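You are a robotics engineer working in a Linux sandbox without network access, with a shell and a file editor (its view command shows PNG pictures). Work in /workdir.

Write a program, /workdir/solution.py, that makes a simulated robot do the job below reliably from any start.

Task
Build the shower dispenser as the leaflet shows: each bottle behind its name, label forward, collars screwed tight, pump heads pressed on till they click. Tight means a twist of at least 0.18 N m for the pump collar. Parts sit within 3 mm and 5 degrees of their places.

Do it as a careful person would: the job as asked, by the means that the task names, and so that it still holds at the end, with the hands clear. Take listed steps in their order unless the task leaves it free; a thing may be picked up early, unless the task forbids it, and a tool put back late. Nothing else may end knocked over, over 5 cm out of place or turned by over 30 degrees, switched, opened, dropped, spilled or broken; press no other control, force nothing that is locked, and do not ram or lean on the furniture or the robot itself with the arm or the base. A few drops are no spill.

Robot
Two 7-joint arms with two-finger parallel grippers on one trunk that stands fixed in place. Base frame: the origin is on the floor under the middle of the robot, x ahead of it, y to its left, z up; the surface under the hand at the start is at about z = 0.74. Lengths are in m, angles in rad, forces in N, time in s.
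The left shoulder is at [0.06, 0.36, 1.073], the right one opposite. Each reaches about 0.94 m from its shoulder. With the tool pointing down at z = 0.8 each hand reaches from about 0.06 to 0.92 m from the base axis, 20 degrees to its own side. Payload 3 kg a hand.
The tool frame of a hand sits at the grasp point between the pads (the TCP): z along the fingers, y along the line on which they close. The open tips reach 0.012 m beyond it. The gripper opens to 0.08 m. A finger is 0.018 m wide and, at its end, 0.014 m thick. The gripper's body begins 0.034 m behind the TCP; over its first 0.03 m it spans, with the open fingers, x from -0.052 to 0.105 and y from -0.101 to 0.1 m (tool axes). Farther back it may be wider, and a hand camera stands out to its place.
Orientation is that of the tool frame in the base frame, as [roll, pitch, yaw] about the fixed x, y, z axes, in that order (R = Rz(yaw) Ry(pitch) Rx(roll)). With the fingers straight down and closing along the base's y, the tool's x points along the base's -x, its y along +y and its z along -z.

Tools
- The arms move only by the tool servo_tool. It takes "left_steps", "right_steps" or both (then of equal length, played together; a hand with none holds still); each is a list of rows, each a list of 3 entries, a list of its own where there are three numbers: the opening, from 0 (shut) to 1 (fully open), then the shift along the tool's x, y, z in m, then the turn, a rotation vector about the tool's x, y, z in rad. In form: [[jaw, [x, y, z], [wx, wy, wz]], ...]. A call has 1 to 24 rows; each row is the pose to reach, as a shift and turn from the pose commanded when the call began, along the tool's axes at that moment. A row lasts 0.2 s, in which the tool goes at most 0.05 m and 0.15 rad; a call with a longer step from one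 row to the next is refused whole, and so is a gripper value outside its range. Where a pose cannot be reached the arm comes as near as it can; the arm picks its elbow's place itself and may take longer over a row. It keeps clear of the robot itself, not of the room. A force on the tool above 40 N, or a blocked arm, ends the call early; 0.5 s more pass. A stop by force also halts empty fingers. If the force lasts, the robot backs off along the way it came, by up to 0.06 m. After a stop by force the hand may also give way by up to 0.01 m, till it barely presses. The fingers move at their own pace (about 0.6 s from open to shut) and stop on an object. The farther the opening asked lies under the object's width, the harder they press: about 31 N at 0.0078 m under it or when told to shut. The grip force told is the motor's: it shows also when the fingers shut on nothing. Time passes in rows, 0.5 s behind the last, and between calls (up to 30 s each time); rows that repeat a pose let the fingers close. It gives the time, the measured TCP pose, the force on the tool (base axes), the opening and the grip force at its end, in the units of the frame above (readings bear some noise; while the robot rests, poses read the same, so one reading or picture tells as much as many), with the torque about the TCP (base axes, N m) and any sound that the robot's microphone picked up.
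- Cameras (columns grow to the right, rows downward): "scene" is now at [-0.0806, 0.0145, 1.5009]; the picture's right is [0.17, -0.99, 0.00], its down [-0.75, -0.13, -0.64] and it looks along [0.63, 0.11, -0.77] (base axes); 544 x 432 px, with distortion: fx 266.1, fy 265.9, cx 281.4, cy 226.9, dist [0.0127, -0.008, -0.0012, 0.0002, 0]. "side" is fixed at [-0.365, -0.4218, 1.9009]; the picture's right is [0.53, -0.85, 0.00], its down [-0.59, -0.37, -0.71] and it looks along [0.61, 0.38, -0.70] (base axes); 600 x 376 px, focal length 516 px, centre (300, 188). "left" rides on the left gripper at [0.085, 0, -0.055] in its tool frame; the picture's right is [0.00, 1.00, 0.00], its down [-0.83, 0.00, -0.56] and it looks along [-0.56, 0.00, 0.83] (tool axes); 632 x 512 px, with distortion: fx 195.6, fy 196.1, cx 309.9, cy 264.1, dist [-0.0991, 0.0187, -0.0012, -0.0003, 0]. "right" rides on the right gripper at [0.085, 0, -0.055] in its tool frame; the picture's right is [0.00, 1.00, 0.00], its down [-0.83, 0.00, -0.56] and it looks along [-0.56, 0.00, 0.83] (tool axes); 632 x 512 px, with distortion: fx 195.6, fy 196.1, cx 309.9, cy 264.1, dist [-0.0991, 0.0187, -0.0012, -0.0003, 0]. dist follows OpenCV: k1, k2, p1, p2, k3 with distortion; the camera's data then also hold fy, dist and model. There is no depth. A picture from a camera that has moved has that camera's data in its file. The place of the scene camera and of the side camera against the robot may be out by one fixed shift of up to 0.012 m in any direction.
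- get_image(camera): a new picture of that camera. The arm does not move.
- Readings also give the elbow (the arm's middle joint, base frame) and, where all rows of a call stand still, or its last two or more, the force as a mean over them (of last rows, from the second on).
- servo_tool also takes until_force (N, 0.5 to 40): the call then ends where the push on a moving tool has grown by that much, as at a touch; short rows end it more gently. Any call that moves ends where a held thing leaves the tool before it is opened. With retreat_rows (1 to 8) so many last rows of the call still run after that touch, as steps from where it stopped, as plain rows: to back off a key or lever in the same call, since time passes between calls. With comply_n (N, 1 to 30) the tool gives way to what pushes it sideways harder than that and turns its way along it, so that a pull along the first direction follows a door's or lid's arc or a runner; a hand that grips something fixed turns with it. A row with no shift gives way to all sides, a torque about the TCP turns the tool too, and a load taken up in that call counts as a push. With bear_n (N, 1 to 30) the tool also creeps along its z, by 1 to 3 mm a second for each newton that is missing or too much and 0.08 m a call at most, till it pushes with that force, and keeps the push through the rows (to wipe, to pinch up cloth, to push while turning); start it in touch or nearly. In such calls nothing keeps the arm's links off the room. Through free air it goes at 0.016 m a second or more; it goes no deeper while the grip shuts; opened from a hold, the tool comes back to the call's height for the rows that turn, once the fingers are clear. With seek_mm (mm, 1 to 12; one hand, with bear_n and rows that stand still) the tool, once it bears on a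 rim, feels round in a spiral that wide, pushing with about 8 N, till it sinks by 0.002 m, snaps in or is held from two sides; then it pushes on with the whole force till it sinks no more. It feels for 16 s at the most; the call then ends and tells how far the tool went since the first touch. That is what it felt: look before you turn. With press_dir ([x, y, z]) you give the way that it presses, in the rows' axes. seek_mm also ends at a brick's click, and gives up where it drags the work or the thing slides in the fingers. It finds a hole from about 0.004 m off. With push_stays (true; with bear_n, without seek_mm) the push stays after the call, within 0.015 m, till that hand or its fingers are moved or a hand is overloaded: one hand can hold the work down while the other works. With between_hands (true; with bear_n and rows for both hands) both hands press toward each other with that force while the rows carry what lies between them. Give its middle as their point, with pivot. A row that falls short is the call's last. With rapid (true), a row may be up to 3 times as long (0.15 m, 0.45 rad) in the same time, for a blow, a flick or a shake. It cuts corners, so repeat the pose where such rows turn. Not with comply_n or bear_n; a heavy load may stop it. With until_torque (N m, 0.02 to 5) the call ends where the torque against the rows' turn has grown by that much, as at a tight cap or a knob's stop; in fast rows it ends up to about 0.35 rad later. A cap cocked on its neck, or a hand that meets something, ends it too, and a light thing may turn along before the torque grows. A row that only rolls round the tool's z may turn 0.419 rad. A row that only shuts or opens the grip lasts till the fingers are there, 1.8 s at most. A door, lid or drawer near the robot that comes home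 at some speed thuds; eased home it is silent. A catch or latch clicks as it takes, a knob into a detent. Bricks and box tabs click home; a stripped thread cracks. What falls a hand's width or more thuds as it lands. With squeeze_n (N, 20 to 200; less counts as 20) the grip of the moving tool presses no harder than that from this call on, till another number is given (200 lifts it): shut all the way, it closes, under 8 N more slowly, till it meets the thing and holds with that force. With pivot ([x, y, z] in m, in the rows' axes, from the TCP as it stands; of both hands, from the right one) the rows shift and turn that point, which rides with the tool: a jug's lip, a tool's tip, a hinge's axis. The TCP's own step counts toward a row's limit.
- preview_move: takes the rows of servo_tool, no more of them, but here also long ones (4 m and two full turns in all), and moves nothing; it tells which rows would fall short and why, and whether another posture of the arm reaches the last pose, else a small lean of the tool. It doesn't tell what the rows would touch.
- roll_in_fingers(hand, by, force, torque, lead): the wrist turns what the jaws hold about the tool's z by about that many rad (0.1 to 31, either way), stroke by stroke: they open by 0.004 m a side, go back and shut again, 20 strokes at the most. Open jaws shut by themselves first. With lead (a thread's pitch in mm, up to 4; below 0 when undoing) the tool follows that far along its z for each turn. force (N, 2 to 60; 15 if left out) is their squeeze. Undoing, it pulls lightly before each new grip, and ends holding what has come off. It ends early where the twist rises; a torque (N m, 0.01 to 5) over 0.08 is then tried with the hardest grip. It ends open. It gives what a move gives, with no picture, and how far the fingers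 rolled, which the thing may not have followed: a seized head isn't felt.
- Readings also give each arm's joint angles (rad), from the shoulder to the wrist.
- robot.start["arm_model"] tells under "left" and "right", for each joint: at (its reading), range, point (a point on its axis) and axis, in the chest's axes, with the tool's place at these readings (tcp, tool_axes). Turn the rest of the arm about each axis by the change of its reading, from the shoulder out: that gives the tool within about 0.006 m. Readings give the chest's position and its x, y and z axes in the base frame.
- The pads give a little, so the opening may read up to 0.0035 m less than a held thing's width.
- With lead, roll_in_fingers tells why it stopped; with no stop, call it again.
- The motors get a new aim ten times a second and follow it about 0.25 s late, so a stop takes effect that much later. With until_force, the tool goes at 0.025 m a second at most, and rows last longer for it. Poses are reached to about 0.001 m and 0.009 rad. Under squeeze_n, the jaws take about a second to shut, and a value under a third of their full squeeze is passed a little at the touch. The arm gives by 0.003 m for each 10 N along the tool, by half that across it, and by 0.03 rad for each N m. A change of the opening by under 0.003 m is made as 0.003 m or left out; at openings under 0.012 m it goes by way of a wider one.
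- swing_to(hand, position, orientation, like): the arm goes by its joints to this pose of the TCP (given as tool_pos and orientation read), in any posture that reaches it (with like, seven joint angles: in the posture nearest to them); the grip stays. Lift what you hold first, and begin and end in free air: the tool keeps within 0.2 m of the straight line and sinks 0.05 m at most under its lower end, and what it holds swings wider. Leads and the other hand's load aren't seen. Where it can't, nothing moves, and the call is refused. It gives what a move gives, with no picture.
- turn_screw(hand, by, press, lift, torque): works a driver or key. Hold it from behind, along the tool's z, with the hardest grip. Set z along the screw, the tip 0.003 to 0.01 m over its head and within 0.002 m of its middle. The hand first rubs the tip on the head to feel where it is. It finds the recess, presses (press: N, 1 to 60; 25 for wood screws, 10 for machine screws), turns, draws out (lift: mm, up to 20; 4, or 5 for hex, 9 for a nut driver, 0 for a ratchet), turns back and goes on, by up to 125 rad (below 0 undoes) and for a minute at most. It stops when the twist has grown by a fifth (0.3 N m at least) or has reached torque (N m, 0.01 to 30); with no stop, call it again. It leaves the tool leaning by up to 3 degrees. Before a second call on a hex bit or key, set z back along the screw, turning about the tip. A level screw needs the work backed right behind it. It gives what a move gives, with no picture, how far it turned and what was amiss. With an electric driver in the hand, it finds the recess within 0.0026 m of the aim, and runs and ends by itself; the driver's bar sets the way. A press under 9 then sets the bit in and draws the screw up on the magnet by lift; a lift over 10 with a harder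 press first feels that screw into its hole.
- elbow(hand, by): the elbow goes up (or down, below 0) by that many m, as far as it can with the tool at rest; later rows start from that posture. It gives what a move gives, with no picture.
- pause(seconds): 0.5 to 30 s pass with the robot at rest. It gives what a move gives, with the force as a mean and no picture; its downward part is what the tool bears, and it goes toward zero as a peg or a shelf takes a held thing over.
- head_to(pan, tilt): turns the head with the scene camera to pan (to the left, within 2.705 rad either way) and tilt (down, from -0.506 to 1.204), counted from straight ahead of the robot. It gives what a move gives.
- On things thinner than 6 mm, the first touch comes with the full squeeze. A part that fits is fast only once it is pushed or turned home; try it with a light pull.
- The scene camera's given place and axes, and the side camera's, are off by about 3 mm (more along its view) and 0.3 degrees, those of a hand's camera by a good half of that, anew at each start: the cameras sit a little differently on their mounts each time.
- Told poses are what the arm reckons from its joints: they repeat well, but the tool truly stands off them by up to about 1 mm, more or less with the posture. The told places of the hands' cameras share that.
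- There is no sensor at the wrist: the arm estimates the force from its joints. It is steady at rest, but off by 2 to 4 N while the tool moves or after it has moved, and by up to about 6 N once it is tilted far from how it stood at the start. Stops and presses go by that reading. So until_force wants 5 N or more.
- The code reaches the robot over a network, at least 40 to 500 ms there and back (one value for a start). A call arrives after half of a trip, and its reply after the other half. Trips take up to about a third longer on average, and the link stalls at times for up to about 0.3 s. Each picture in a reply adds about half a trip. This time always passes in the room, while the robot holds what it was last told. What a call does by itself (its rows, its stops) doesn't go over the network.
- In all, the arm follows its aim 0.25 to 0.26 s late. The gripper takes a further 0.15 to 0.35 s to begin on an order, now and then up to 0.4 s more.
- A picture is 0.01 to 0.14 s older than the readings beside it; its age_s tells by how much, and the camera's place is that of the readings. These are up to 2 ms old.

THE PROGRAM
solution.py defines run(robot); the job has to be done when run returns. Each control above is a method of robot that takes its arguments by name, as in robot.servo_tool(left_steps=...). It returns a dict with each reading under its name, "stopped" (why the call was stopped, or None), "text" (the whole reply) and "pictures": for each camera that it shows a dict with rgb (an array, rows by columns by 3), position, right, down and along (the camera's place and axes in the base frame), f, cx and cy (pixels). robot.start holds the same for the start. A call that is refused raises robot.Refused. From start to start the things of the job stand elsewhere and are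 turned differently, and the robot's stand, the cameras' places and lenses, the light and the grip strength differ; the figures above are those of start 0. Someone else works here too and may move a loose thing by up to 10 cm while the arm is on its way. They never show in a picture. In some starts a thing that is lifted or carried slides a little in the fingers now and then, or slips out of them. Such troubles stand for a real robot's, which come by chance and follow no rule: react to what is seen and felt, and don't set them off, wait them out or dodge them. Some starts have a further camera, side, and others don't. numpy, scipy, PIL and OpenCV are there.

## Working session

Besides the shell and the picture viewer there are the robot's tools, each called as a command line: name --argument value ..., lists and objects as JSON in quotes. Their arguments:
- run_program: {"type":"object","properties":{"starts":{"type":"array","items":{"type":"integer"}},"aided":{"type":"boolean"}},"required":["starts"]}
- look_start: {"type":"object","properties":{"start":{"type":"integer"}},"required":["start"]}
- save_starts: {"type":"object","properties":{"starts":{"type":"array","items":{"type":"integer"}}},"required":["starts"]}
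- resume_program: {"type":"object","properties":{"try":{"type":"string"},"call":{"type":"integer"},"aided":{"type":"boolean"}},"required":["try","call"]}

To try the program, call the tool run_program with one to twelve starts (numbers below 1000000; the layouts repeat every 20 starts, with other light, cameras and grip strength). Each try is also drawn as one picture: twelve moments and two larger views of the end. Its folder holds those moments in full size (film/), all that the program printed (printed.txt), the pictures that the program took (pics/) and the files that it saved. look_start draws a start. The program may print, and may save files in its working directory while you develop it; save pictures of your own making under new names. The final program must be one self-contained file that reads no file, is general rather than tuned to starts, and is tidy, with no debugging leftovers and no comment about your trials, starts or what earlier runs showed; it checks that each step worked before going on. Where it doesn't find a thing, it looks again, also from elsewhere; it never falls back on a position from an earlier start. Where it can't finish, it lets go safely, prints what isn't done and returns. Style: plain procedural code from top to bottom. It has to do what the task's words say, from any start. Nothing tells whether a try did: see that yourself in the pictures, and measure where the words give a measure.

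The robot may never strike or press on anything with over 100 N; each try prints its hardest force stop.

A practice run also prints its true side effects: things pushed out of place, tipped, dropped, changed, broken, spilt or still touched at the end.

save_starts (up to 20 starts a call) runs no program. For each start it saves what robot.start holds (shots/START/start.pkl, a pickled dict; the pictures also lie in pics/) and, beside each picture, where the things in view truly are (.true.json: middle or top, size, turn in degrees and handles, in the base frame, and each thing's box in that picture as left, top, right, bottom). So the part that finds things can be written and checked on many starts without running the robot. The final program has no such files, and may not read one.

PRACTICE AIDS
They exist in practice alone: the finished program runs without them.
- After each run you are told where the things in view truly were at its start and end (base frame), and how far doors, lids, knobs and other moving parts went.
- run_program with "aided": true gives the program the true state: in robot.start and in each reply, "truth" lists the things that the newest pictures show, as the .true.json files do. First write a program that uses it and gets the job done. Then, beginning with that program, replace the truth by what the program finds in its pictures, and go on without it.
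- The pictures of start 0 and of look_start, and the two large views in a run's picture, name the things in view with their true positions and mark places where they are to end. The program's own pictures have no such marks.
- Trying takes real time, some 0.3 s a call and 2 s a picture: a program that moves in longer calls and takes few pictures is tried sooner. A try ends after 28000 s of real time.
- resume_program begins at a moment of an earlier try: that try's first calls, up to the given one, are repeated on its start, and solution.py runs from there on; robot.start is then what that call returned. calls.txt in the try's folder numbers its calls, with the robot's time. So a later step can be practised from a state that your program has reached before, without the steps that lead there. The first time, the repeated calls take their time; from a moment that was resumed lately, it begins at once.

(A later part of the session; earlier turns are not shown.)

```bash
cd /workdir && ls && wc -l src/*.py && ls -d */ && ls runs 2>/dev/null | tail -20; cat build.sh
```

```text
build.sh
pics
runs
shots
solution.py
src
start0
tmp
   150 src/a_base.py
   265 src/aided1.py
   145 src/b_shapes.py
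   265 src/c_vision.py
   238 src/d_parts.py
   136 src/dev.py
   319 src/e_plan.py
   140 src/f_move.py
   503 src/g_steps.py
   127 src/v0.py
  2288 total
pics/
runs/
shots/
src/
start0/
tmp/
046_start1012
046_start1013
046_start1014
046_start1015
046_start1016
046_start1017
046_start1018
046_start1019
046_start1022
046_start1024
047_start350
047_start351
047_start352
047_start353
048_start354
048_start355
048_start356
048_start357
048_start358
048_start359
#!/bin/bash
cd /workdir
if [ "$1" = dev ]; then cat src/[a-z]_*.py src/dev.py > solution.py; else cat src/[a-z]_*.py > solution.py; fi
python3 -m py_compile solution.py && wc -l solution.py; rm -rf __pycache__
```

```bash
cd /workdir && cat src/a_base.py src/b_shapes.py
```

```text
"""Builds the shower dispenser as its leaflet shows.

Order of work: three bottles into the caddy, the locking bar over their necks, three pumps,
three collars screwed tight, three pump heads pressed on.

Everything is found by laying models of the parts on the edges in the hand cameras' pictures.
Poses are 4 x 4 matrices in the base frame. The kit frame lies on the board under the middle of
the caddy, with the name plates toward -x. A part's frame lies in the middle of its foot, with
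its label or spout toward -x.
"""
from functools import lru_cache
from itertools import islice, product
from types import SimpleNamespace

import cv2
import numpy as np
from numpy.linalg import inv, norm
from scipy.spatial.transform import Rotation

DEG = np.pi / 180
HANDS = ('left', 'right')
SIDE = {'left': 1, 'right': -1}
DOWN = np.diag([-1.0, 1.0, -1.0, 1.0])

# What the program knows at present: the robot, its last reply, the kit, the parts, the hands.
world = SimpleNamespace()


class Trouble(Exception):
    """A step did not go as it should."""


# ---------------------------------------------------------------- poses and solids

def shift(x=0.0, y=0.0, z=0.0):
    T = np.eye(4)
    T[:3, 3] = x, y, z
    return T


def spin(x=0.0, y=0.0, z=0.0):
    T = np.eye(4)
    T[:3, :3] = cv2.Rodrigues(np.array([x, y, z], float))[0]
    return T


def twist(d):
    return shift(*d[:3]) @ spin(*d[3:])


def untwist(T):
    return np.r_[T[:3, 3], Rotation.from_matrix(T[:3, :3]).as_rotvec()]


def apply(T, P):
    return P @ T[:3, :3].T + T[:3, 3]


def wrap(angle):
    return (angle + np.pi) % (2 * np.pi) - np.pi


def yaw_of(T):
    return np.arctan2(T[1, 0], T[0, 0])


def lean_of(T):
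    return np.arccos(np.clip(T[2, 2], -1, 1))


def grid(*axes):
    return np.stack(np.meshgrid(*axes, indexing='ij'), -1).reshape(-1, len(axes))


def span(reach, step):
    return step * np.arange(-round(reach / step), round(reach / step) + 1)


def box(x, y, z0, z1, at=np.eye(4)):
    """A solid is (is it round, pose of its middle, half sizes)."""
    return False, at @ shift(z=(z0 + z1) / 2), np.array([x, y, z1 - z0]) / 2


def rod(diameter, z0, z1, at=np.eye(4)):
    return True, at @ shift(z=(z0 + z1) / 2), np.array([diameter, diameter, z1 - z0]) / 2


def placed(solids, T):
    return [(is_round, T @ middle, half) for is_round, middle, half in solids]


def line_points(a, b, step):
    """Rows of point and tangent along a line."""
    a, b = np.array(a, float), np.array(b, float)
    n = max(1, round(norm(b - a) / step))
    points = a + np.outer((np.arange(n) + 0.5) / n, b - a)
    return np.hstack([points, np.tile((b - a) / norm(b - a), (n, 1))])


def carried(T, edges):
    return np.hstack([apply(T, edges[:, :3]), edges[:, 3:] @ T[:3, :3].T])


def rims(solid, step):
    """Points and tangents on the sharp edges of a solid; a flat one has a single rim."""
    is_round, T, (a, b, c) = solid
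    levels = (c, -c) if c else (0,)
    if is_round:
        t = np.linspace(0, 2 * np.pi, max(10, int(2 * np.pi * a / step)), endpoint=False)
        lines = [np.c_[a * np.cos(t), a * np.sin(t), 0 * t + z, -np.sin(t), np.cos(t), 0 * t] for z in levels]
    else:
        corners = [(a, b), (-a, b), (-a, -b), (a, -b)]
        lines = [line_points((*corners[i - 1], z), (*corners[i], z), step) for i in range(4) for z in levels]
        lines += [line_points((x, y, -c), (x, y, c), step) for x, y in corners if c]
    return carried(T, np.vstack(lines))


def flanks(solid, eye, step):
    """Points and tangents on the two lines that bound a rod as seen from eye."""
    _, T, (radius, _, c) = solid
    x, y, _ = (eye - T[:3, 3]) @ T[:3, :3]
    aside = np.arccos(min(1, radius / max(np.hypot(x, y), 1e-9)))
    feet = [(radius * np.cos(t), radius * np.sin(t)) for t in np.arctan2(y, x) + np.array([aside, -aside])]
    return carried(T, np.vstack([line_points((*foot, -c), (*foot, c), step) for foot in feet]))


def hidden(P, eye, solids, grow):
    """Which points have one of the solids between them and the eye."""
    out = np.zeros(len(P), bool)
    for is_round, T, half in solids:
        half = half + grow
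        p = (P - T[:3, 3]) @ T[:3, :3]
        d = (eye - T[:3, 3]) @ T[:3, :3] - p + 1e-12
        t0, t1 = (-half - p) / d, (half - p) / d
        enter, leave = np.minimum(t0, t1).max(1), np.maximum(t0, t1).min(1)
        if is_round:
            a, b = (d[:, :2] ** 2).sum(1), (p[:, :2] * d[:, :2]).sum(1)
            root = np.sqrt(np.maximum(b * b - a * ((p[:, :2] ** 2).sum(1) - half[0] ** 2), 0))
            enter, leave = np.maximum(enter, (-b - root) / a), np.minimum(leave, (-b + root) / a)
        out |= np.maximum(enter, 0) < np.minimum(leave, 1)
    return out


def ring(diameter, z, at=np.eye(4)):
    return rod(diameter, z, z, at)


def model(step, sharp=(), blunt=(), marks=()):
    """A shape made of solids with sharp rims, solids without, and flat marks on them."""
    return dict(step=step, solids=[*sharp, *blunt], edges=np.vstack([rims(s, step) for s in (*sharp, *marks)]))


# ---------------------------------------------------------------- the kit and the hand

SLOTS = (-0.068, 0.0, 0.068)
POSTS = (-0.105, 0.105)
RACK = box(0.036, 0.1696, 0, 0.0798, shift(0.06, -0.24))
FIXTURES = [RACK] + [box(0.05, 0.007, 0, 0.008, shift(-0.14, y)) for y in (-0.034, 0.034)]
LEAFLET = box(0.4, 1.2, 0, 0.3, shift(0.42))
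BOARD = model(0.006, [box(0.319, 0.699, -0.012, 0, shift(-0.03))] + FIXTURES,
              marks=[box(0.3126, 0.6926, 0, 0, shift(-0.03))])
CADDY = model(0.006, [box(0.062, 0.236, 0, 0.0297)] + [rod(0.0078, 0.0297, 0.13, shift(0, y)) for y in POSTS],
              marks=[box(0.0395, 0.0476, 0.0297, 0.0297, shift(0, y)) for y in SLOTS])
SPOUT = shift(z=0.0137) @ spin(y=-90 * DEG)
SHAPES = {
    'bottle': model(0.003, [box(0.0374, 0.0454, 0, 0.0948), rod(0.0259, 0.0948, 0.1162)],
                    marks=[ring(0.0175, 0.1162)]),
    'bar': model(0.004, [box(0.0397, 0.2355, 0, 0.008)],
                 marks=[ring(0.0289, 0.008, shift(0, y)) for y in SLOTS]
                 + [ring(0.0092, 0.008, shift(0, y)) for y in POSTS]),
    'pump': model(0.002, [rod(0.0117, 0.078, 0.0961)],
                  [rod(0.0047, 0, 0.05), rod(0.0152, 0.055, 0.0765), rod(0.0251, 0.0765, 0.078),
                   rod(0.0068, 0.0961, 0.1031)], [ring(0.0251, 0.078), ring(0.0052, 0.1041)]),
    'collar': model(0.002, [], [rod(0.034, 0.0008, 0.0138)],
                    [ring(0.0332, 0.0003), ring(0.0334, 0.0143), ring(0.0129, 0.0143), ring(0.0262, 0.0003)]),
    'head': model(0.002, [], [rod(0.0203, 0, 0.0168), rod(0.0052, 0.009, 0.0276, SPOUT)],
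                  [ring(0.0202, 0), ring(0.0072, 0), ring(0.0179, 0.0181),
                   ring(0.0052, 0.0103, SPOUT), ring(0.0052, 0.0276, SPOUT)]),
}
LABEL = rims(box(0.0474, 0.0381, 0.0189, 0.0189, shift(z=0.057) @ spin(y=-90 * DEG)), 0.003)
LABELLED = dict(SHAPES['bottle'], edges=np.vstack([SHAPES['bottle']['edges'], LABEL]))


def shape_of(thing):
    """A part's model; a bottle's has the label once it is known on which face that is."""
    return LABELLED if thing.label_weight >= 0.5 else SHAPES[thing.kind]


def grip(tip, width, ways, spare=0.024, ahead=0.0, across=0.0):
    """A way to hold a part: the height of the finger tips over its foot, its width there, the turns of the
    hand about it in degrees, how much wider the jaws open, and how far off its axis they take it."""
    return SimpleNamespace(spot=(ahead, across, tip), width=width, ways=ways, spare=spare)


ANY = range(0, 360, 5)
PAST_SPOUT = [way + turn for way in (0, 180) for turn in (0, -10, 10, -20, 20, -28, 28)]

# The first grip of a kind is the best; the others serve where room is short, the bar's last one by two holes.
GRIPS = {
    'bottle': [grip(0.097, 0.026, ANY)],
    'bar': [grip(tip, 0.04, [90, 270]) for tip in (-0.005, 0.0015)]
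           + [grip(0.002, 0.0454, [0, 180], 0.009, across=0.034)],
    'pump': [grip(0.08, 0.012, ANY)],
    'collar': [grip(0.002, 0.034, ANY, 0.016), grip(0.004, 0.034, ANY, 0.016, ahead=-0.006)],
    'head': [grip(0.002, 0.0204, ways, 0.016) for ways in ([0, 180], PAST_SPOUT)]
            + [grip(0.005, 0.0204, PAST_SPOUT, 0.016, ahead=-0.005)],
}
# A bottle that has fallen over may also be taken by its body, if need be by its upper edges alone;
# a collar or a head by its foot, which leaves the fingers room to tip it.
FALLEN_GRIPS = {
    'bottle': [grip(tip, width, [way + turn for turn in (0, 180, -10, 10, 170, 190)[:6 if ahead else 2]], ahead=ahead)
               for ahead in (0, -0.017, 0.017) for tip in (0.07, 0.04, 0.012)
               for width, way in ((0.0454, 0), (0.0374, 90))],
    'collar': [grip(-0.01, 0.034, ANY, 0.016)],
    'head': [grip(-0.009, 0.0204, ANY, 0.016, ahead) for ahead in (-0.003, 0.003)],
}
# The small parts, each with the degrees that it is sure to tip on by itself.
SMALL = {'collar': 10, 'head': 18}

# alike: turns after which the part looks the same
# seat: height of its foot in the dispenser, over the board
# above: how far over its seat it is lined up
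# slack: how far over its seat it may be let go
KINDS = {
    'bottle': SimpleNamespace(alike=[0], seat=0.007, above=0.03, slack=0.004),
    'bar': SimpleNamespace(alike=[0, 180], seat=0.102, above=0.035, slack=0.005),
    'pump': SimpleNamespace(alike=ANY, seat=0.047, above=0.084, slack=0.005),
    'collar': SimpleNamespace(alike=ANY, seat=0.12, above=0.036, slack=0.02),
    'head': SimpleNamespace(alike=[0], seat=0.143, above=0.015, slack=0.0065),
}
SCREWED_SEAT = 0.114
PITCH = 0.003

# Where parts are kept in the kit.
STORES = {'bar': [shift(-0.14, 0, 0.008)], 'pump': [shift(0.06, y, 0.004) for y in (-0.18, -0.24, -0.3)]}


def toppled(kind, turn, lean):
    """A part turned about its axis and tipped over by so many degrees, resting on the ground."""
    points = np.vstack([rims(solid, 0.001) for solid in SHAPES[kind]['solids']] + [SHAPES[kind]['edges']])[:, :3]
    T = spin(y=lean * DEG) @ spin(z=turn * DEG)
    x, y, _ = T[:3, 2] * points[:, 2].max() / 2
    return shift(-x, -y, -apply(T, points)[:, 2].min()) @ T


# How parts can rest on the ground, the likeliest first: standing, upside down, lying, leaning on something.
RESTS = {
    'bottle': [[np.eye(4)], [toppled('bottle', turn, 90) for turn in (0, 90)],
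               [toppled('bottle', turn, lean) for turn in (0, 90) for lean in (*range(12, 85, 11), 101, 112)],
               [toppled('bottle', turn, 90) for turn in (22, 45, 68, 112, 135, 158)]],
    'bar': [[np.eye(4)], [shift(z=0.008)]],
    'pump': [[toppled('pump', 0, lean) for lean in (82.5, 109)],
             [toppled('pump', 0, lean) for lean in range(10, 75, 9)]],
    'collar': [[np.eye(4)], [toppled('collar', 0, 180)], [toppled('collar', 0, 90)]],
    'head': [[np.eye(4)], [toppled('head', 0, 180)], [toppled('head', turn, 90) for turn in (-106, 106, 0)]],
}

# The outline of one black finger pad as the hand's camera sees it, from the pad's gripping face.
PAD = np.vstack([line_points(a, b, 0.0005) for a, b in (
    ((-0.009, 0.002, -0.0054), (-0.009, 0.0065, -0.0054)),
    ((0.009, 0.002, 0.0092), (0.009, 0.007, 0.0092)),
    ((-0.007, 0.008, -0.006), (0.006, 0.008, -0.006)),
    ((0.0089, 0.0094, -0.004), (0.0089, 0.0093, 0.007)))])


def pad_edges(opening):
    edges = carried(shift(y=opening / 2), PAD)
    return np.vstack([edges, edges * [1, -1, 1, 1, -1, 1]])


def hand_solids(opening):
    """What of the hand can stand in its own camera's way."""
    tips = [box(0.019, 0.015, -0.0065, 0.0095, shift(y=s * (opening / 2 + 0.007))) for s in (1, -1)]
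    roots = [box(0.022, 0.024, -0.04, -0.003, shift(y=s * (opening / 2 + 0.019))) for s in (1, -1)]
    return tips + roots + [box(0.05, 0.22, -0.1, -0.029)]


def shell(x0, x1, y0, y1, z0, z1, step):
    """Points on the sides and the leading face of a block in the tool frame."""
    P = grid(*[np.linspace(a, b, int((b - a) / step) + 2) for a, b in ((x0, x1), (y0, y1), (z0, z1))])
    return P[np.isin(P[:, 0], (x0, x1)) | np.isin(P[:, 1], (y0, y1)) | (P[:, 2] == z1)]


PALM = np.vstack([shell(-0.024, 0.024, -0.104, 0.104, -0.1, -0.034, 0.01),
                  shell(-0.033, 0.033, -0.035, 0.035, -0.115, -0.08, 0.012),
                  shell(-0.045, 0.045, -0.045, 0.045, -0.2, -0.115, 0.02),
                  shell(-0.053, -0.03, -0.017, 0.017, -0.086, -0.044, 0.012),
                  shell(0.06, 0.113, -0.015, 0.015, -0.087, -0.05, 0.01)])
FINGER = np.vstack([grid(np.linspace(-0.009, 0.009, 5), np.linspace(0, 0.014 + 0.26 * (0.012 - z), 4), [z])
                    for z in np.linspace(0.012, -0.034, 10)])


def hand_points(opening):
    finger = FINGER + [0, opening / 2, 0]
    return np.vstack([PALM, finger, finger * [1, -1, 1]])
```

```bash
cd /workdir && cat src/c_vision.py src/d_parts.py
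```

```text
# ---------------------------------------------------------------- edges in pictures

COARSE = ((8, (4, 3, 2)), (5, (2, 1.5, 1)), (3, (1, 0.7, 0.6)), (2, (0.6, 0.6)))
FINE = COARSE[1:]


def camera_pose(picture):
    T = shift(*picture['position'])
    axes = np.array([picture['right'], picture['down'], picture['along']]).T
    T[:3, :3] = Rotation.from_matrix(axes).as_matrix()
    return T


def make_view(picture, hand, tool, opening):
    """A picture with its camera, and a field of its edges' directions as doubled angles."""
    smooth = cv2.GaussianBlur(np.asarray(picture['rgb'], np.float32), (0, 0), 0.7)
    gx, gy = (cv2.Sobel(smooth, -1, dx, 1 - dx, scale=1 / 8) for dx in (1, 0))
    xx, yy, xy = (gx * gx).sum(2), (gy * gy).sum(2), (gx * gy).sum(2)
    field = np.dstack([yy - xx, -2 * xy]) / (xx + yy + faint(smooth.mean(2)) ** 2)[..., None]
    view = dict(hand=hand, tool=tool, opening=opening, smooth=smooth, dist=[float(k) for k in picture['dist']],
                focal=np.float32([picture['f'], picture['fy']]), centre=np.float32([picture['cx'], picture['cy']]))
    for solid in hand_solids(opening):
        corners = pixels(view, apply(inv(world.mount[hand]), rims(solid, 0.005)[:, :3]))
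        cv2.fillConvexPoly(field, cv2.convexHull(np.clip(corners, -2000, 2000).astype(np.int32)), (0, 0))
    view['field'] = cv2.GaussianBlur(field, (0, 0), 1.0)
    return view


def faint(brightness):
    """The slope at which an edge counts half."""
    return 0.05 * brightness + 1.2


def camera_of(view):
    return view['tool'] @ world.mount[view['hand']]


def pixels(view, C):
    """Pixel positions of points given in the camera's axes."""
    k1, k2, p1, p2, k3 = view['dist']
    z = np.maximum(C[..., 2], 1e-3)
    x, y = np.clip(C[..., 0] / z, -4, 4), np.clip(C[..., 1] / z, -4, 4)
    r = x * x + y * y
    g = 1 + r * (k1 + r * (k2 + r * k3))
    return np.stack([x * g + 2 * p1 * x * y + p2 * (r + 2 * x * x),
                     y * g + 2 * p2 * x * y + p1 * (r + 2 * y * y)], -1) * view['focal'] + view['centre']


def sample(image, uv):
    return cv2.remap(image, uv.astype(np.float32), None, cv2.INTER_LINEAR)


def colours(view, P):
    return sample(view['smooth'], pixels(view, apply(inv(camera_of(view)), P))[None])[0]


def in_sight(P, view, blockers):
    """Which points the picture shows, past the hand itself and the given solids."""
    camera = camera_of(view)
    C = apply(inv(camera), P)
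    uv = pixels(view, C)
    inside = (C[:, 2] > 0.02) & (uv > 8).all(1) & (uv < np.array(view['smooth'].shape[1::-1]) - 9).all(1)
    fingers = placed(hand_solids(view['opening']), view['tool'])
    return inside & ~hidden(P, camera[:3, 3], blockers + fingers, 0.0004)


def outline(shape, pose, eye):
    """The edges that a shape turns toward the eye."""
    eye = apply(inv(pose), eye)
    edges = np.vstack([shape['edges']] + [flanks(s, eye, shape['step']) for s in shape['solids'] if s[0]])
    return carried(pose, edges[~hidden(edges[:, :3], eye, shape['solids'], -0.0002)])


def shown_edges(shape, pose, view, blockers):
    edges = outline(shape, pose, camera_of(view)[:3, 3])
    return edges[in_sight(edges[:, :3], view, blockers)]


def matches(view, edges, reach):
    """For each model point: how a shift of it moves it across its edge (px per m), and the
    offsets (px) and strengths of the picture's edges on that cross line."""
    camera = camera_of(view)
    C = apply(inv(camera), edges[:, :3])
    uv = pixels(view, C)
    J = np.stack([pixels(view, C + 1e-5 * axis) - uv for axis in camera[:3, :3]], -1) / 1e-5
    along = np.einsum('nij,nj->ni', J, edges[:, 3:])
    along /= norm(along, axis=1, keepdims=True) + 1e-9
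    across = along[:, ::-1] * [1, -1]
    s = np.arange(-reach - 1.0, reach + 1.1, 0.5)
    line = uv[:, None] + across[:, None] * s[:, None]
    profile = sum(sample(view['smooth'], line + k * along[:, None]) for k in (-1, 0, 1)) / 3
    slope = norm(profile[:, 2:] - profile[:, :-2], axis=2)
    a, b, c = slope[:, :-2], slope[:, 1:-1], slope[:, 2:]
    peak = (b > a) & (b >= c)
    # Overexposed white spreads a little beyond its true edge.
    glare = 0.35 * np.diff(1.0 * (profile[:, [0, -1]].mean(2) > 251))
    offset = peak * (s[2:-2] + glare + 0.25 * (a - c) / np.minimum(a - 2 * b + c, -1e-6))
    strength = peak * b ** 2 / (b ** 2 + faint(profile[:, 2:-2].mean(2)) ** 2)
    return np.einsum('ni,nij->nj', across, J), offset, strength


def levers(frame, edges, rate):
    """How the points' offsets change with a small shift and turn in the axes of frame."""
    rate = rate @ frame[:3, :3]
    return np.hstack([rate, np.cross(apply(inv(frame), edges[:, :3]), rate)])


def settle(rows, sigma, gone, spreads):
    """The robust least squares step that lays model points on picture edges, held back by a
    prior of width sigma, and how well each point then lies on an edge."""
    J, offset, strength = (np.vstack(part) for part in zip(*rows))
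    stiffness = 1 / np.square(sigma)
    step = np.zeros(len(sigma))
    for spread in spreads:
        weight = strength * np.exp(-0.5 * ((offset - (J @ step)[:, None]) / spread) ** 2)
        total = weight.sum(1)
        A = J * (total / (total + 0.15))[:, None]
        target = (weight * offset).sum(1) / (total + 1e-9)
        step = np.linalg.solve(A.T @ J + np.diag(stiffness), A.T @ target - stiffness * gone)
    return step, weight.max(1)


def fit(shape, pose, views, blockers, frame, sigma, schedule=FINE):
    """Moves pose, within sigma in the axes of frame, till the shape lies on the pictures' edges.
    Gives the pose, the share of the shown edges that the pictures bear out, and how much of the
    shape they show, 1 being about one whole view."""
    gone = np.zeros(6)
    for reach, spreads in schedule:
        rows = []
        for view in views:
            edges = shown_edges(shape, pose, view, blockers)
            if len(edges):
                rate, offset, strength = matches(view, edges, reach)
                rows.append((levers(frame, edges, rate), offset, strength))
        if not rows:
            return pose, 0.0, 0.0
        step, support = settle(rows, sigma, gone, spreads)
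        pose = frame @ twist(step) @ inv(frame) @ pose
        frame = frame @ twist(step)
        gone += step
    return pose, support.mean(), len(support) / len(outline(shape, pose, camera_of(view)[:3, 3]))


def sweep(shape, pose, shifts, view):
    """How well the shape's edges lie along the picture's at each shift from pose."""
    camera = camera_of(view)
    edges = outline(shape, pose, camera[:3, 3])
    edges = carried(inv(camera), edges[::1 + len(edges) // 90])
    along = pixels(view, edges[:, :3] + 1e-4 * edges[:, 3:]) - pixels(view, edges[:, :3])
    angle = 2 * np.arctan2(along[:, 1], along[:, 0])
    C = np.float32(edges[:, None, :3]) + np.float32(shifts @ camera[:3, :3])
    field = sample(view['field'], pixels(view, C))
    return (np.cos(angle) @ field[..., 0] + np.sin(angle) @ field[..., 1]) / len(edges)


def search(shape, turns, spots, views, count, apart, cell=0.07):
    """The best poses among all turns at all spots, no two nearer than apart."""
    cells = np.unique((spots - spots.min(0)) // cell, axis=0, return_inverse=True)[1].ravel()
    scores = np.zeros((len(turns), len(spots)))
    for index in range(cells.max() + 1):
        members = cells == index
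        middle = spots[members].mean(0)
        for i, turn in enumerate(turns):
            scores[i, members] = sum(sweep(shape, shift(*middle) @ turn, spots[members] - middle, view)
                                     for view in views)
    best, poses = scores.max(0), []
    while len(poses) < count and best.max() > 0:
        j = best.argmax()
        poses.append(shift(*spots[j]) @ turns[scores[:, j].argmax()])
        best[norm(spots - spots[j], axis=1) <= apart] = 0
    return poses


# ---------------------------------------------------------------- the kit and the cameras

def of_kind(kind):
    return [t for t in world.things if t.kind == kind]


def solids_of(things):
    return [s for t in things if t.pose is not None for s in placed(SHAPES[t.kind]['solids'], t.pose)]


def blockers_for(thing):
    return (placed(FIXTURES, world.kit) + placed(CADDY['solids'], world.caddy)
            + solids_of(t for t in world.things if t is not thing))


def kit_model(caddy=np.eye(4)):
    """The board with the caddy at the given pose on it."""
    return dict(BOARD, solids=BOARD['solids'] + placed(CADDY['solids'], caddy),
                edges=np.vstack([BOARD['edges'], carried(caddy, CADDY['edges'])]))


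def find_kit(views):
    """The kit's pose on the table, or None."""
    turns = [spin(z=yaw) for yaw in span(30 * DEG, 3 * DEG)]
    spots = grid(np.arange(0.4, 0.92, 0.008), span(0.36, 0.008), [0.752])
    fits = [fit(kit_model(), pose, views, [], pose, [0.02, 0.02, 0.005, 1e-5, 1e-5, 0.05], COARSE)
            for pose in search(kit_model(), turns, spots, views, 4, 0.012, 0.2)]
    pose, support, _ = max(fits, key=lambda f: f[1], default=(None, 0, 0))
    return pose if support > 0.3 else None


def calibrate(hand, views, kit_sigma):
    """Finds how the camera really sits on the hand, from its own pads and from the kit.
    Gives the kit's pose as this arm reckons it."""
    sigma = np.r_[0.002, 0.002, 0.004, 0.004, 0.004, 0.004, [kit_sigma] * 3, 1e-5, 1e-5, 5 * kit_sigma]
    kit, gone = world.kit, np.zeros(12)
    for reach, spreads in ((10, (6, 5, 4)),) + COARSE + COARSE[-1:]:
        rows = []
        for view in views:
            kit_edges = shown_edges(kit_model(), kit, view, [])
            pads = carried(view['tool'], pad_edges(view['opening']))
            for edges, on_kit in ((kit_edges, 1), (pads, 0)):
                rate, offset, strength = matches(view, edges, reach)
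                J = np.hstack([-levers(camera_of(view), edges, rate), on_kit * levers(kit, edges, rate)])
                rows.append((J, offset, strength))
        step, support = settle(rows, sigma, gone, spreads)
        world.mount[hand] = world.mount[hand] @ twist(step[:6])
        kit = kit @ twist(step[6:])
        gone += step
    if support.mean() < 0.35:
        raise Trouble('the kit does not look as it should')
    return kit


def align(view):
    """Takes the arm's small error of place out of a view, by the kit that it shows."""
    kit, _, _ = fit(kit_model(inv(world.kit) @ world.caddy), world.kit, [view], solids_of(world.things),
                    view['tool'], [0.0005] * 3 + [0.0015] * 3, COARSE[2:])
    correction = world.kit @ inv(kit)
    view['tool'] = correction @ view['tool']
    return correction


def follow_caddy(view):
    """Measures the caddy, which stands loose on the board, and moves along what sits in it.
    Gives that move, or None if the picture shows its place without it."""
    inside = [t for t in world.things if t.slot is not None]
    shape = dict(CADDY, solids=CADDY['solids'] + placed(solids_of(inside), inv(world.caddy)))
    blockers = placed(FIXTURES, world.kit) + solids_of(t for t in world.things if t.slot is None)

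    def in_view(at):
        return len(shown_edges(shape, at, view, blockers)) >= 60

    if not in_view(world.caddy):
        return np.eye(4)
    pose, support, _ = fit(shape, world.caddy, [view], blockers, world.caddy, [0.0004] * 2 + [1e-5] * 3 + [0.005])
    if support < 0.35:
        turns = [spin(z=yaw_of(world.caddy) + yaw) for yaw in span(45 * DEG, 3 * DEG)]
        spots = apply(world.caddy, grid(span(0.12, 0.003), span(0.12, 0.003), [0]))
        fits = [fit(shape, guess, [view], blockers, guess, [0.004] * 2 + [1e-5] * 3 + [0.05], COARSE)
                for guess in [pose] + search(shape, turns, spots, [view], 5, 0.01)]
        elsewhere, share, _ = max(fits, key=lambda f: f[1] * in_view(f[0]))
        if share > 0.45 and in_view(elsewhere):
            pose = elsewhere
        elif support < 0.24:
            return None
    change, world.caddy = pose @ inv(world.caddy), pose
    for thing in inside:
        thing.pose = change @ thing.pose
    return change


# ---------------------------------------------------------------- the parts in pictures

# Shares of a part's edges that the pictures bear out: enough to believe in it, and to look no further.
SURE, PLAIN = 0.42, 0.55


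def shades(P, views, blockers):
    """The logarithms of the colours that the pictures show at these points."""
    seen = [colours(view, P)[in_sight(P, view, blockers)] for view in views]
    return np.log(np.vstack(seen + [np.ones((1, 3))]) + 1)


def redness(P, views, blockers):
    """How much redder than green the pictures are at these points."""
    red, green, _ = shades(P, views, blockers).T
    return np.median(red - green)


def board_points():
    return apply(world.kit, grid(np.arange(-0.17, 0.12, 0.02), span(0.32, 0.02), [0]))


def core_points(kind, pose):
    return np.vstack([apply(middle, grid(*[span(0.6, 0.3)] * 3) * half)
                      for _, middle, half in placed(SHAPES[kind]['solids'], pose)])


def bottle_hue(pose, views, blockers):
    """The redness of a bottle beside its label, against that of the grey board."""
    bare = np.vstack([grid(span(0.012, 0.012), [-0.0235, 0.0235], np.arange(0.015, 0.09, 0.015)),
                      grid([-0.0195, 0.0195], span(0.016, 0.008), [0.008, 0.088]),
                      grid([-0.014, 0.014], [-0.018, 0.018], [0.0956])])
    blockers = blockers + placed(SHAPES['bottle']['solids'], pose)
    return redness(apply(pose, bare), views, blockers) - redness(board_points(), views, blockers)


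def colour_fits(thing, pose, views):
    """Whether what is seen at pose can be this part: a bottle of its own hue rather than another's;
    a small part, whose outline on its side is too plain to go by, darker than the board."""
    blockers = blockers_for(thing)
    if thing.hue is not None:
        hue = bottle_hue(pose, views, blockers)
        return not any(t.slot is None and abs(t.hue - hue) + 0.1 * (t.pose is not None) < abs(thing.hue - hue)
                       for t in of_kind('bottle'))
    if thing.kind in SMALL and abs(pose[2, 2]) < 0.5:
        own, board = (np.median(shades(P, views, blockers)) for P in (core_points(thing.kind, pose), board_points()))
        return own < board - 0.3
    return True


def read_label(bottle, view):
    """Weighs which broad face bears the print, and turns the bottle's frame to have it at -x."""
    eye = apply(inv(bottle.pose), camera_of(view)[:3, 3]) - [0, 0, 0.058]
    side = np.sign(eye[0])
    facing = (abs(eye[0]) - 0.019) / norm(eye)
    face = apply(bottle.pose, grid([side * 0.019], span(0.014, 0.002), np.arange(0.022, 0.089, 0.002)))
    seen = in_sight(face, view, blockers_for(bottle)).reshape(15, -1)
    count = seen.sum(0)
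    shade = np.log(colours(view, face) + 10).reshape(15, -1, 3)
    profile = (shade * seen[..., None]).sum(0) / np.maximum(count, 1)[:, None]
    usable = np.minimum(np.minimum(count[4:], count[2:-2]), count[:-4]) >= 8
    if facing < 0.25 or usable.sum() < 15:
        return
    print_marks = norm(profile[4:] - 2 * profile[2:-2] + profile[:-4], axis=1)[usable].mean()
    bottle.label_weight -= side * facing * np.clip(np.log(print_marks / 0.045), -1, 1)
    if bottle.label_weight < 0:
        bottle.pose = bottle.pose @ spin(z=np.pi)
        bottle.label_weight *= -1


def fit_resting(thing, pose, views, schedule=FINE, height=0.0001):
    """Fits a part that stands or lies still near pose."""
    shape = shape_of(thing)
    lean = 0.03 if lean_of(pose) > 10 * DEG or thing.kind == 'bar' else 0.004
    if lean > 0.01:
        height = max(height, 0.001)
    middle = apply(pose, shape['edges'][:, :3].mean(0))
    return fit(shape, pose, views, blockers_for(thing), shift(*middle),
               [0.004, 0.004, height, lean, lean, 0.2], schedule)


def neck_support(bottle, pose, views):
    """How well the pictures bear out a neck where a bottle at pose has it."""
    body, neck = SHAPES['bottle']['solids']
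    return fit(model(0.002, [neck]), pose, views, blockers_for(bottle) + placed([body], pose), pose @ neck[1],
               [0.0003] * 3 + [0.0001] * 3, FINE[1:])[1]


def rest_turns(kind, rest):
    """A rest turned about the upright, in steps, all the ways in which it looks different."""
    level = abs(rest[2, 2]) > 0.999
    step = {'bar': 4, 'collar': 360}.get(kind, 15) if level else 8
    return [spin(z=yaw * DEG) @ rest for yaw in range(0, 180 if level and kind in ('bar', 'bottle') else 360, step)]


def other_rests(kind, pose, views):
    """Guesses at how else a small part may rest on the spot where it seems to have this pose."""
    shape = SHAPES[kind]
    spot = np.r_[(pose @ shape['solids'][0][1])[:2, 3], apply(pose, shape['edges'][:, :3])[:, 2].min()]
    spots = spot + grid(span(0.002, 0.001), span(0.002, 0.001), [0])
    on_stem = spot[2] - world.kit[2, 3] > KINDS['head'].seat - 0.01
    for rest in RESTS[kind][0] if on_stem else sum(RESTS[kind], []):
        turns = rest_turns(kind, rest)
        for first in range(0, len(turns), 12):
            yield from search(shape, turns[first:first + 12], spots, views, 1, 0)


def fit_any_turn(thing, pose, views):
    """Fits a resting part near pose. A lying bottle's neck is sought at both ends; a small part may be
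    any way up, with its spout to any side."""
    def evidence(result):
        count = sum(len(shown_edges(shape_of(thing), result[0], view, [])) for view in views)
        return (result[1] - 0.2) * count * (1 + 0.02 * result[0][:3, 2] @ pose[:3, 2] + 0.02 * (result is fits[0]))

    fits = [fit_resting(thing, pose, views, COARSE)]
    if thing.kind == 'bottle' and lean_of(pose) > 60 * DEG:
        end_for_end = fits[0][0] @ shift(z=0.0948) @ spin(x=np.pi)
        if neck_support(thing, end_for_end, views) > neck_support(thing, fits[0][0], views) + 0.15:
            return fit_resting(thing, end_for_end, views, COARSE)
    if thing.kind in SMALL:
        fits += [fit_resting(thing, guess, views) for guess in other_rests(thing.kind, fits[0][0], views)]
    return max(fits, key=evidence)


def overlaps(thing, pose):
    """Whether the part at pose would take up the room of another, of the caddy or of the pumps' rack."""
    core = core_points(thing.kind, pose)
    others = solids_of(t for t in world.things if t is not thing) + placed(CADDY['solids'], world.caddy)
    others += placed([RACK] * (thing.kind != 'pump'), world.kit)
    return any((np.abs(apply(inv(middle), core)) < np.maximum(0.7 * half, half - 0.006)).all(1).any()
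               for _, middle, half in others)


def recognise(thing, guesses, views, least):
    """Gives the part the guessed pose that the pictures bear out best, if any has the least support."""
    thing.label_weight, best = 0, None
    for guess in guesses:
        pose, support, shown = fit_resting(thing, guess, views, COARSE)
        if support > least and shown > 0.55 and not overlaps(thing, pose) and colour_fits(thing, pose, views):
            least, best = support, pose
    if best is None:
        return
    thing.pose = fit_any_turn(thing, best, views)[0]
    for view in views if thing.kind == 'bottle' else ():
        read_label(thing, view)


def ground(P, margin=0.0):
    """The height of the board, or of the table beside it, under points."""
    _, middle, half = BOARD['solids'][0]
    on_board = (np.abs(apply(inv(world.kit @ middle), P))[:, :2] < half[:2] + margin).all(1)
    return world.kit[2, 3] - 2 * half[2] * ~on_board


def resting_spots(centre, reach, raised):
    """A fine grid round a point: of the free places on the board and the table or, if raised,
    of those on the tops of the bigger things that stand there."""
    spots = apply(world.kit, grid(np.arange(-0.28, 0.22, 0.004), span(0.48, 0.004), [0]))
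    spots = spots[norm(spots[:, :2] - centre[:2], axis=1) < reach]
    spots[:, 2] = ground(spots)

    def over(middle, half, margin):
        return (np.abs(apply(inv(middle), spots))[:, :2] < half[:2] + margin).all(1)

    fixed = placed([RACK], world.kit) + placed(CADDY['solids'][:1], world.caddy)
    if not raised:
        return spots[~np.any([over(middle, half, 0) for _, middle, half in fixed], axis=0)]
    built = [solid for solid in solids_of(t for t in world.things if t.slot is not None) if not solid[0]]
    return np.vstack([spots[over(middle, half, 0.012)] * [1, 1, 0] + [0, 0, middle[2, 3] + half[2] - sunk]
                      for _, middle, half in fixed + built for sunk in (0, 0.008, 0.016)])


def resting_guesses(kind, rests, spots, views):
    """The likeliest poses of a part in one of the given rests, turned any way."""
    if not len(spots):
        return []
    return [pose for rest in rests for pose in search(SHAPES[kind], rest_turns(kind, rest), spots, views, 8, 0.012)]


def guess_rounds(kind, views, centre, reach, thorough):
    """Ever more guesses at a part's pose, the likeliest first, each time with the support that settles it."""
    guesses = [world.kit @ store for store in STORES.get(kind, [])]
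    yield guesses, SURE
    for rests, raised in product(RESTS[kind], sorted({False, thorough})):
        guesses += resting_guesses(kind, rests, resting_spots(centre, reach, raised), views)
        yield guesses, PLAIN if thorough else SURE
    yield guesses, SURE


def locate(things, views, centre, reach, thorough=False):
    """Looks for parts of one kind where they are kept, then on the ground within reach of centre;
    if thorough, also on top of other things."""
    for guesses, least in guess_rounds(things[0].kind, views, centre, reach, thorough):
        for thing in things:
            if thing.pose is None:
                recognise(thing, guesses, views, least)
        if all(thing.pose is not None for thing in things):
            return


def fit_seated(thing, seat, views):
    """The pose and support of a part that should rest on its seat, or has stuck on its way there."""
    spots = seat[:3, 3] + grid(span(0.002, 0.001), span(0.002, 0.001), np.arange(-0.007, 0.025, 0.001))
    guesses = search(SHAPES[thing.kind], [shift(*-seat[:3, 3]) @ seat], spots, views, 3, 0.002)
    height = {'bottle': 0.0005, 'pump': 0.0005}.get(thing.kind, 0.001)
    fits = [fit_resting(thing, guess, views, height=height) for guess in [seat] + guesses]
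    return max(fits, key=lambda f: f[1] + 0.04 * (f is fits[0]))[:2]


def grip_frame(tool, pose):
    """A frame on the part's axis between the pads: y along their closing line, z along the axis."""
    y, axis = tool[:3, 1], pose[:3, 2]
    x = np.cross(y, axis) / norm(np.cross(y, axis))
    frame = shift(*(pose[:3, 3] + axis * ((tool[:3, 3] - pose[:3, 3]) @ axis)))
    frame[:3, :3] = np.array([x, y, np.cross(x, y)]).T
    return frame


def fit_held(thing, view):
    """The pose of the part in the fingers: as it was gripped, unless a slid one fits clearly better."""
    shape, blockers = shape_of(thing), blockers_for(thing)
    frame = grip_frame(view['tool'], thing.pose)
    swivels = thing.kind in ('bottle', 'head')
    gripped = fit(shape, thing.pose, [view], blockers, frame,
                  [0.0004, 0.0002, 0.0002, 0.006, 0.006, 0.05 if swivels else 0.003])
    about_grip = [shift(*-frame[:3, 3]) @ frame @ spin(y=pitch) @ spin(z=yaw) @ inv(frame) @ thing.pose
                  for pitch in span(21 * DEG, 3 * DEG) for yaw in span(30 * DEG * swivels, 6 * DEG)]
    spots = apply(frame, grid(span(0.007, 0.001), [0], np.arange(-0.011, 0.004, 0.001)))
    slid = max((fit(shape, guess, [view], blockers, grip_frame(view['tool'], guess),
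                    [0.002, 0.0003, 0.002, 0.008, 0.06, 0.1 if swivels else 0.003])
                for guess in [thing.pose] + search(shape, about_grip, spots, [view], 3, 0.002)),
               key=lambda f: f[1])
    pose, support, _ = slid if slid[1] > gripped[1] + 0.06 else gripped
    if support < 0.33:
        raise Trouble(f'the {thing.kind} is not seen in the fingers')
    return pose
```

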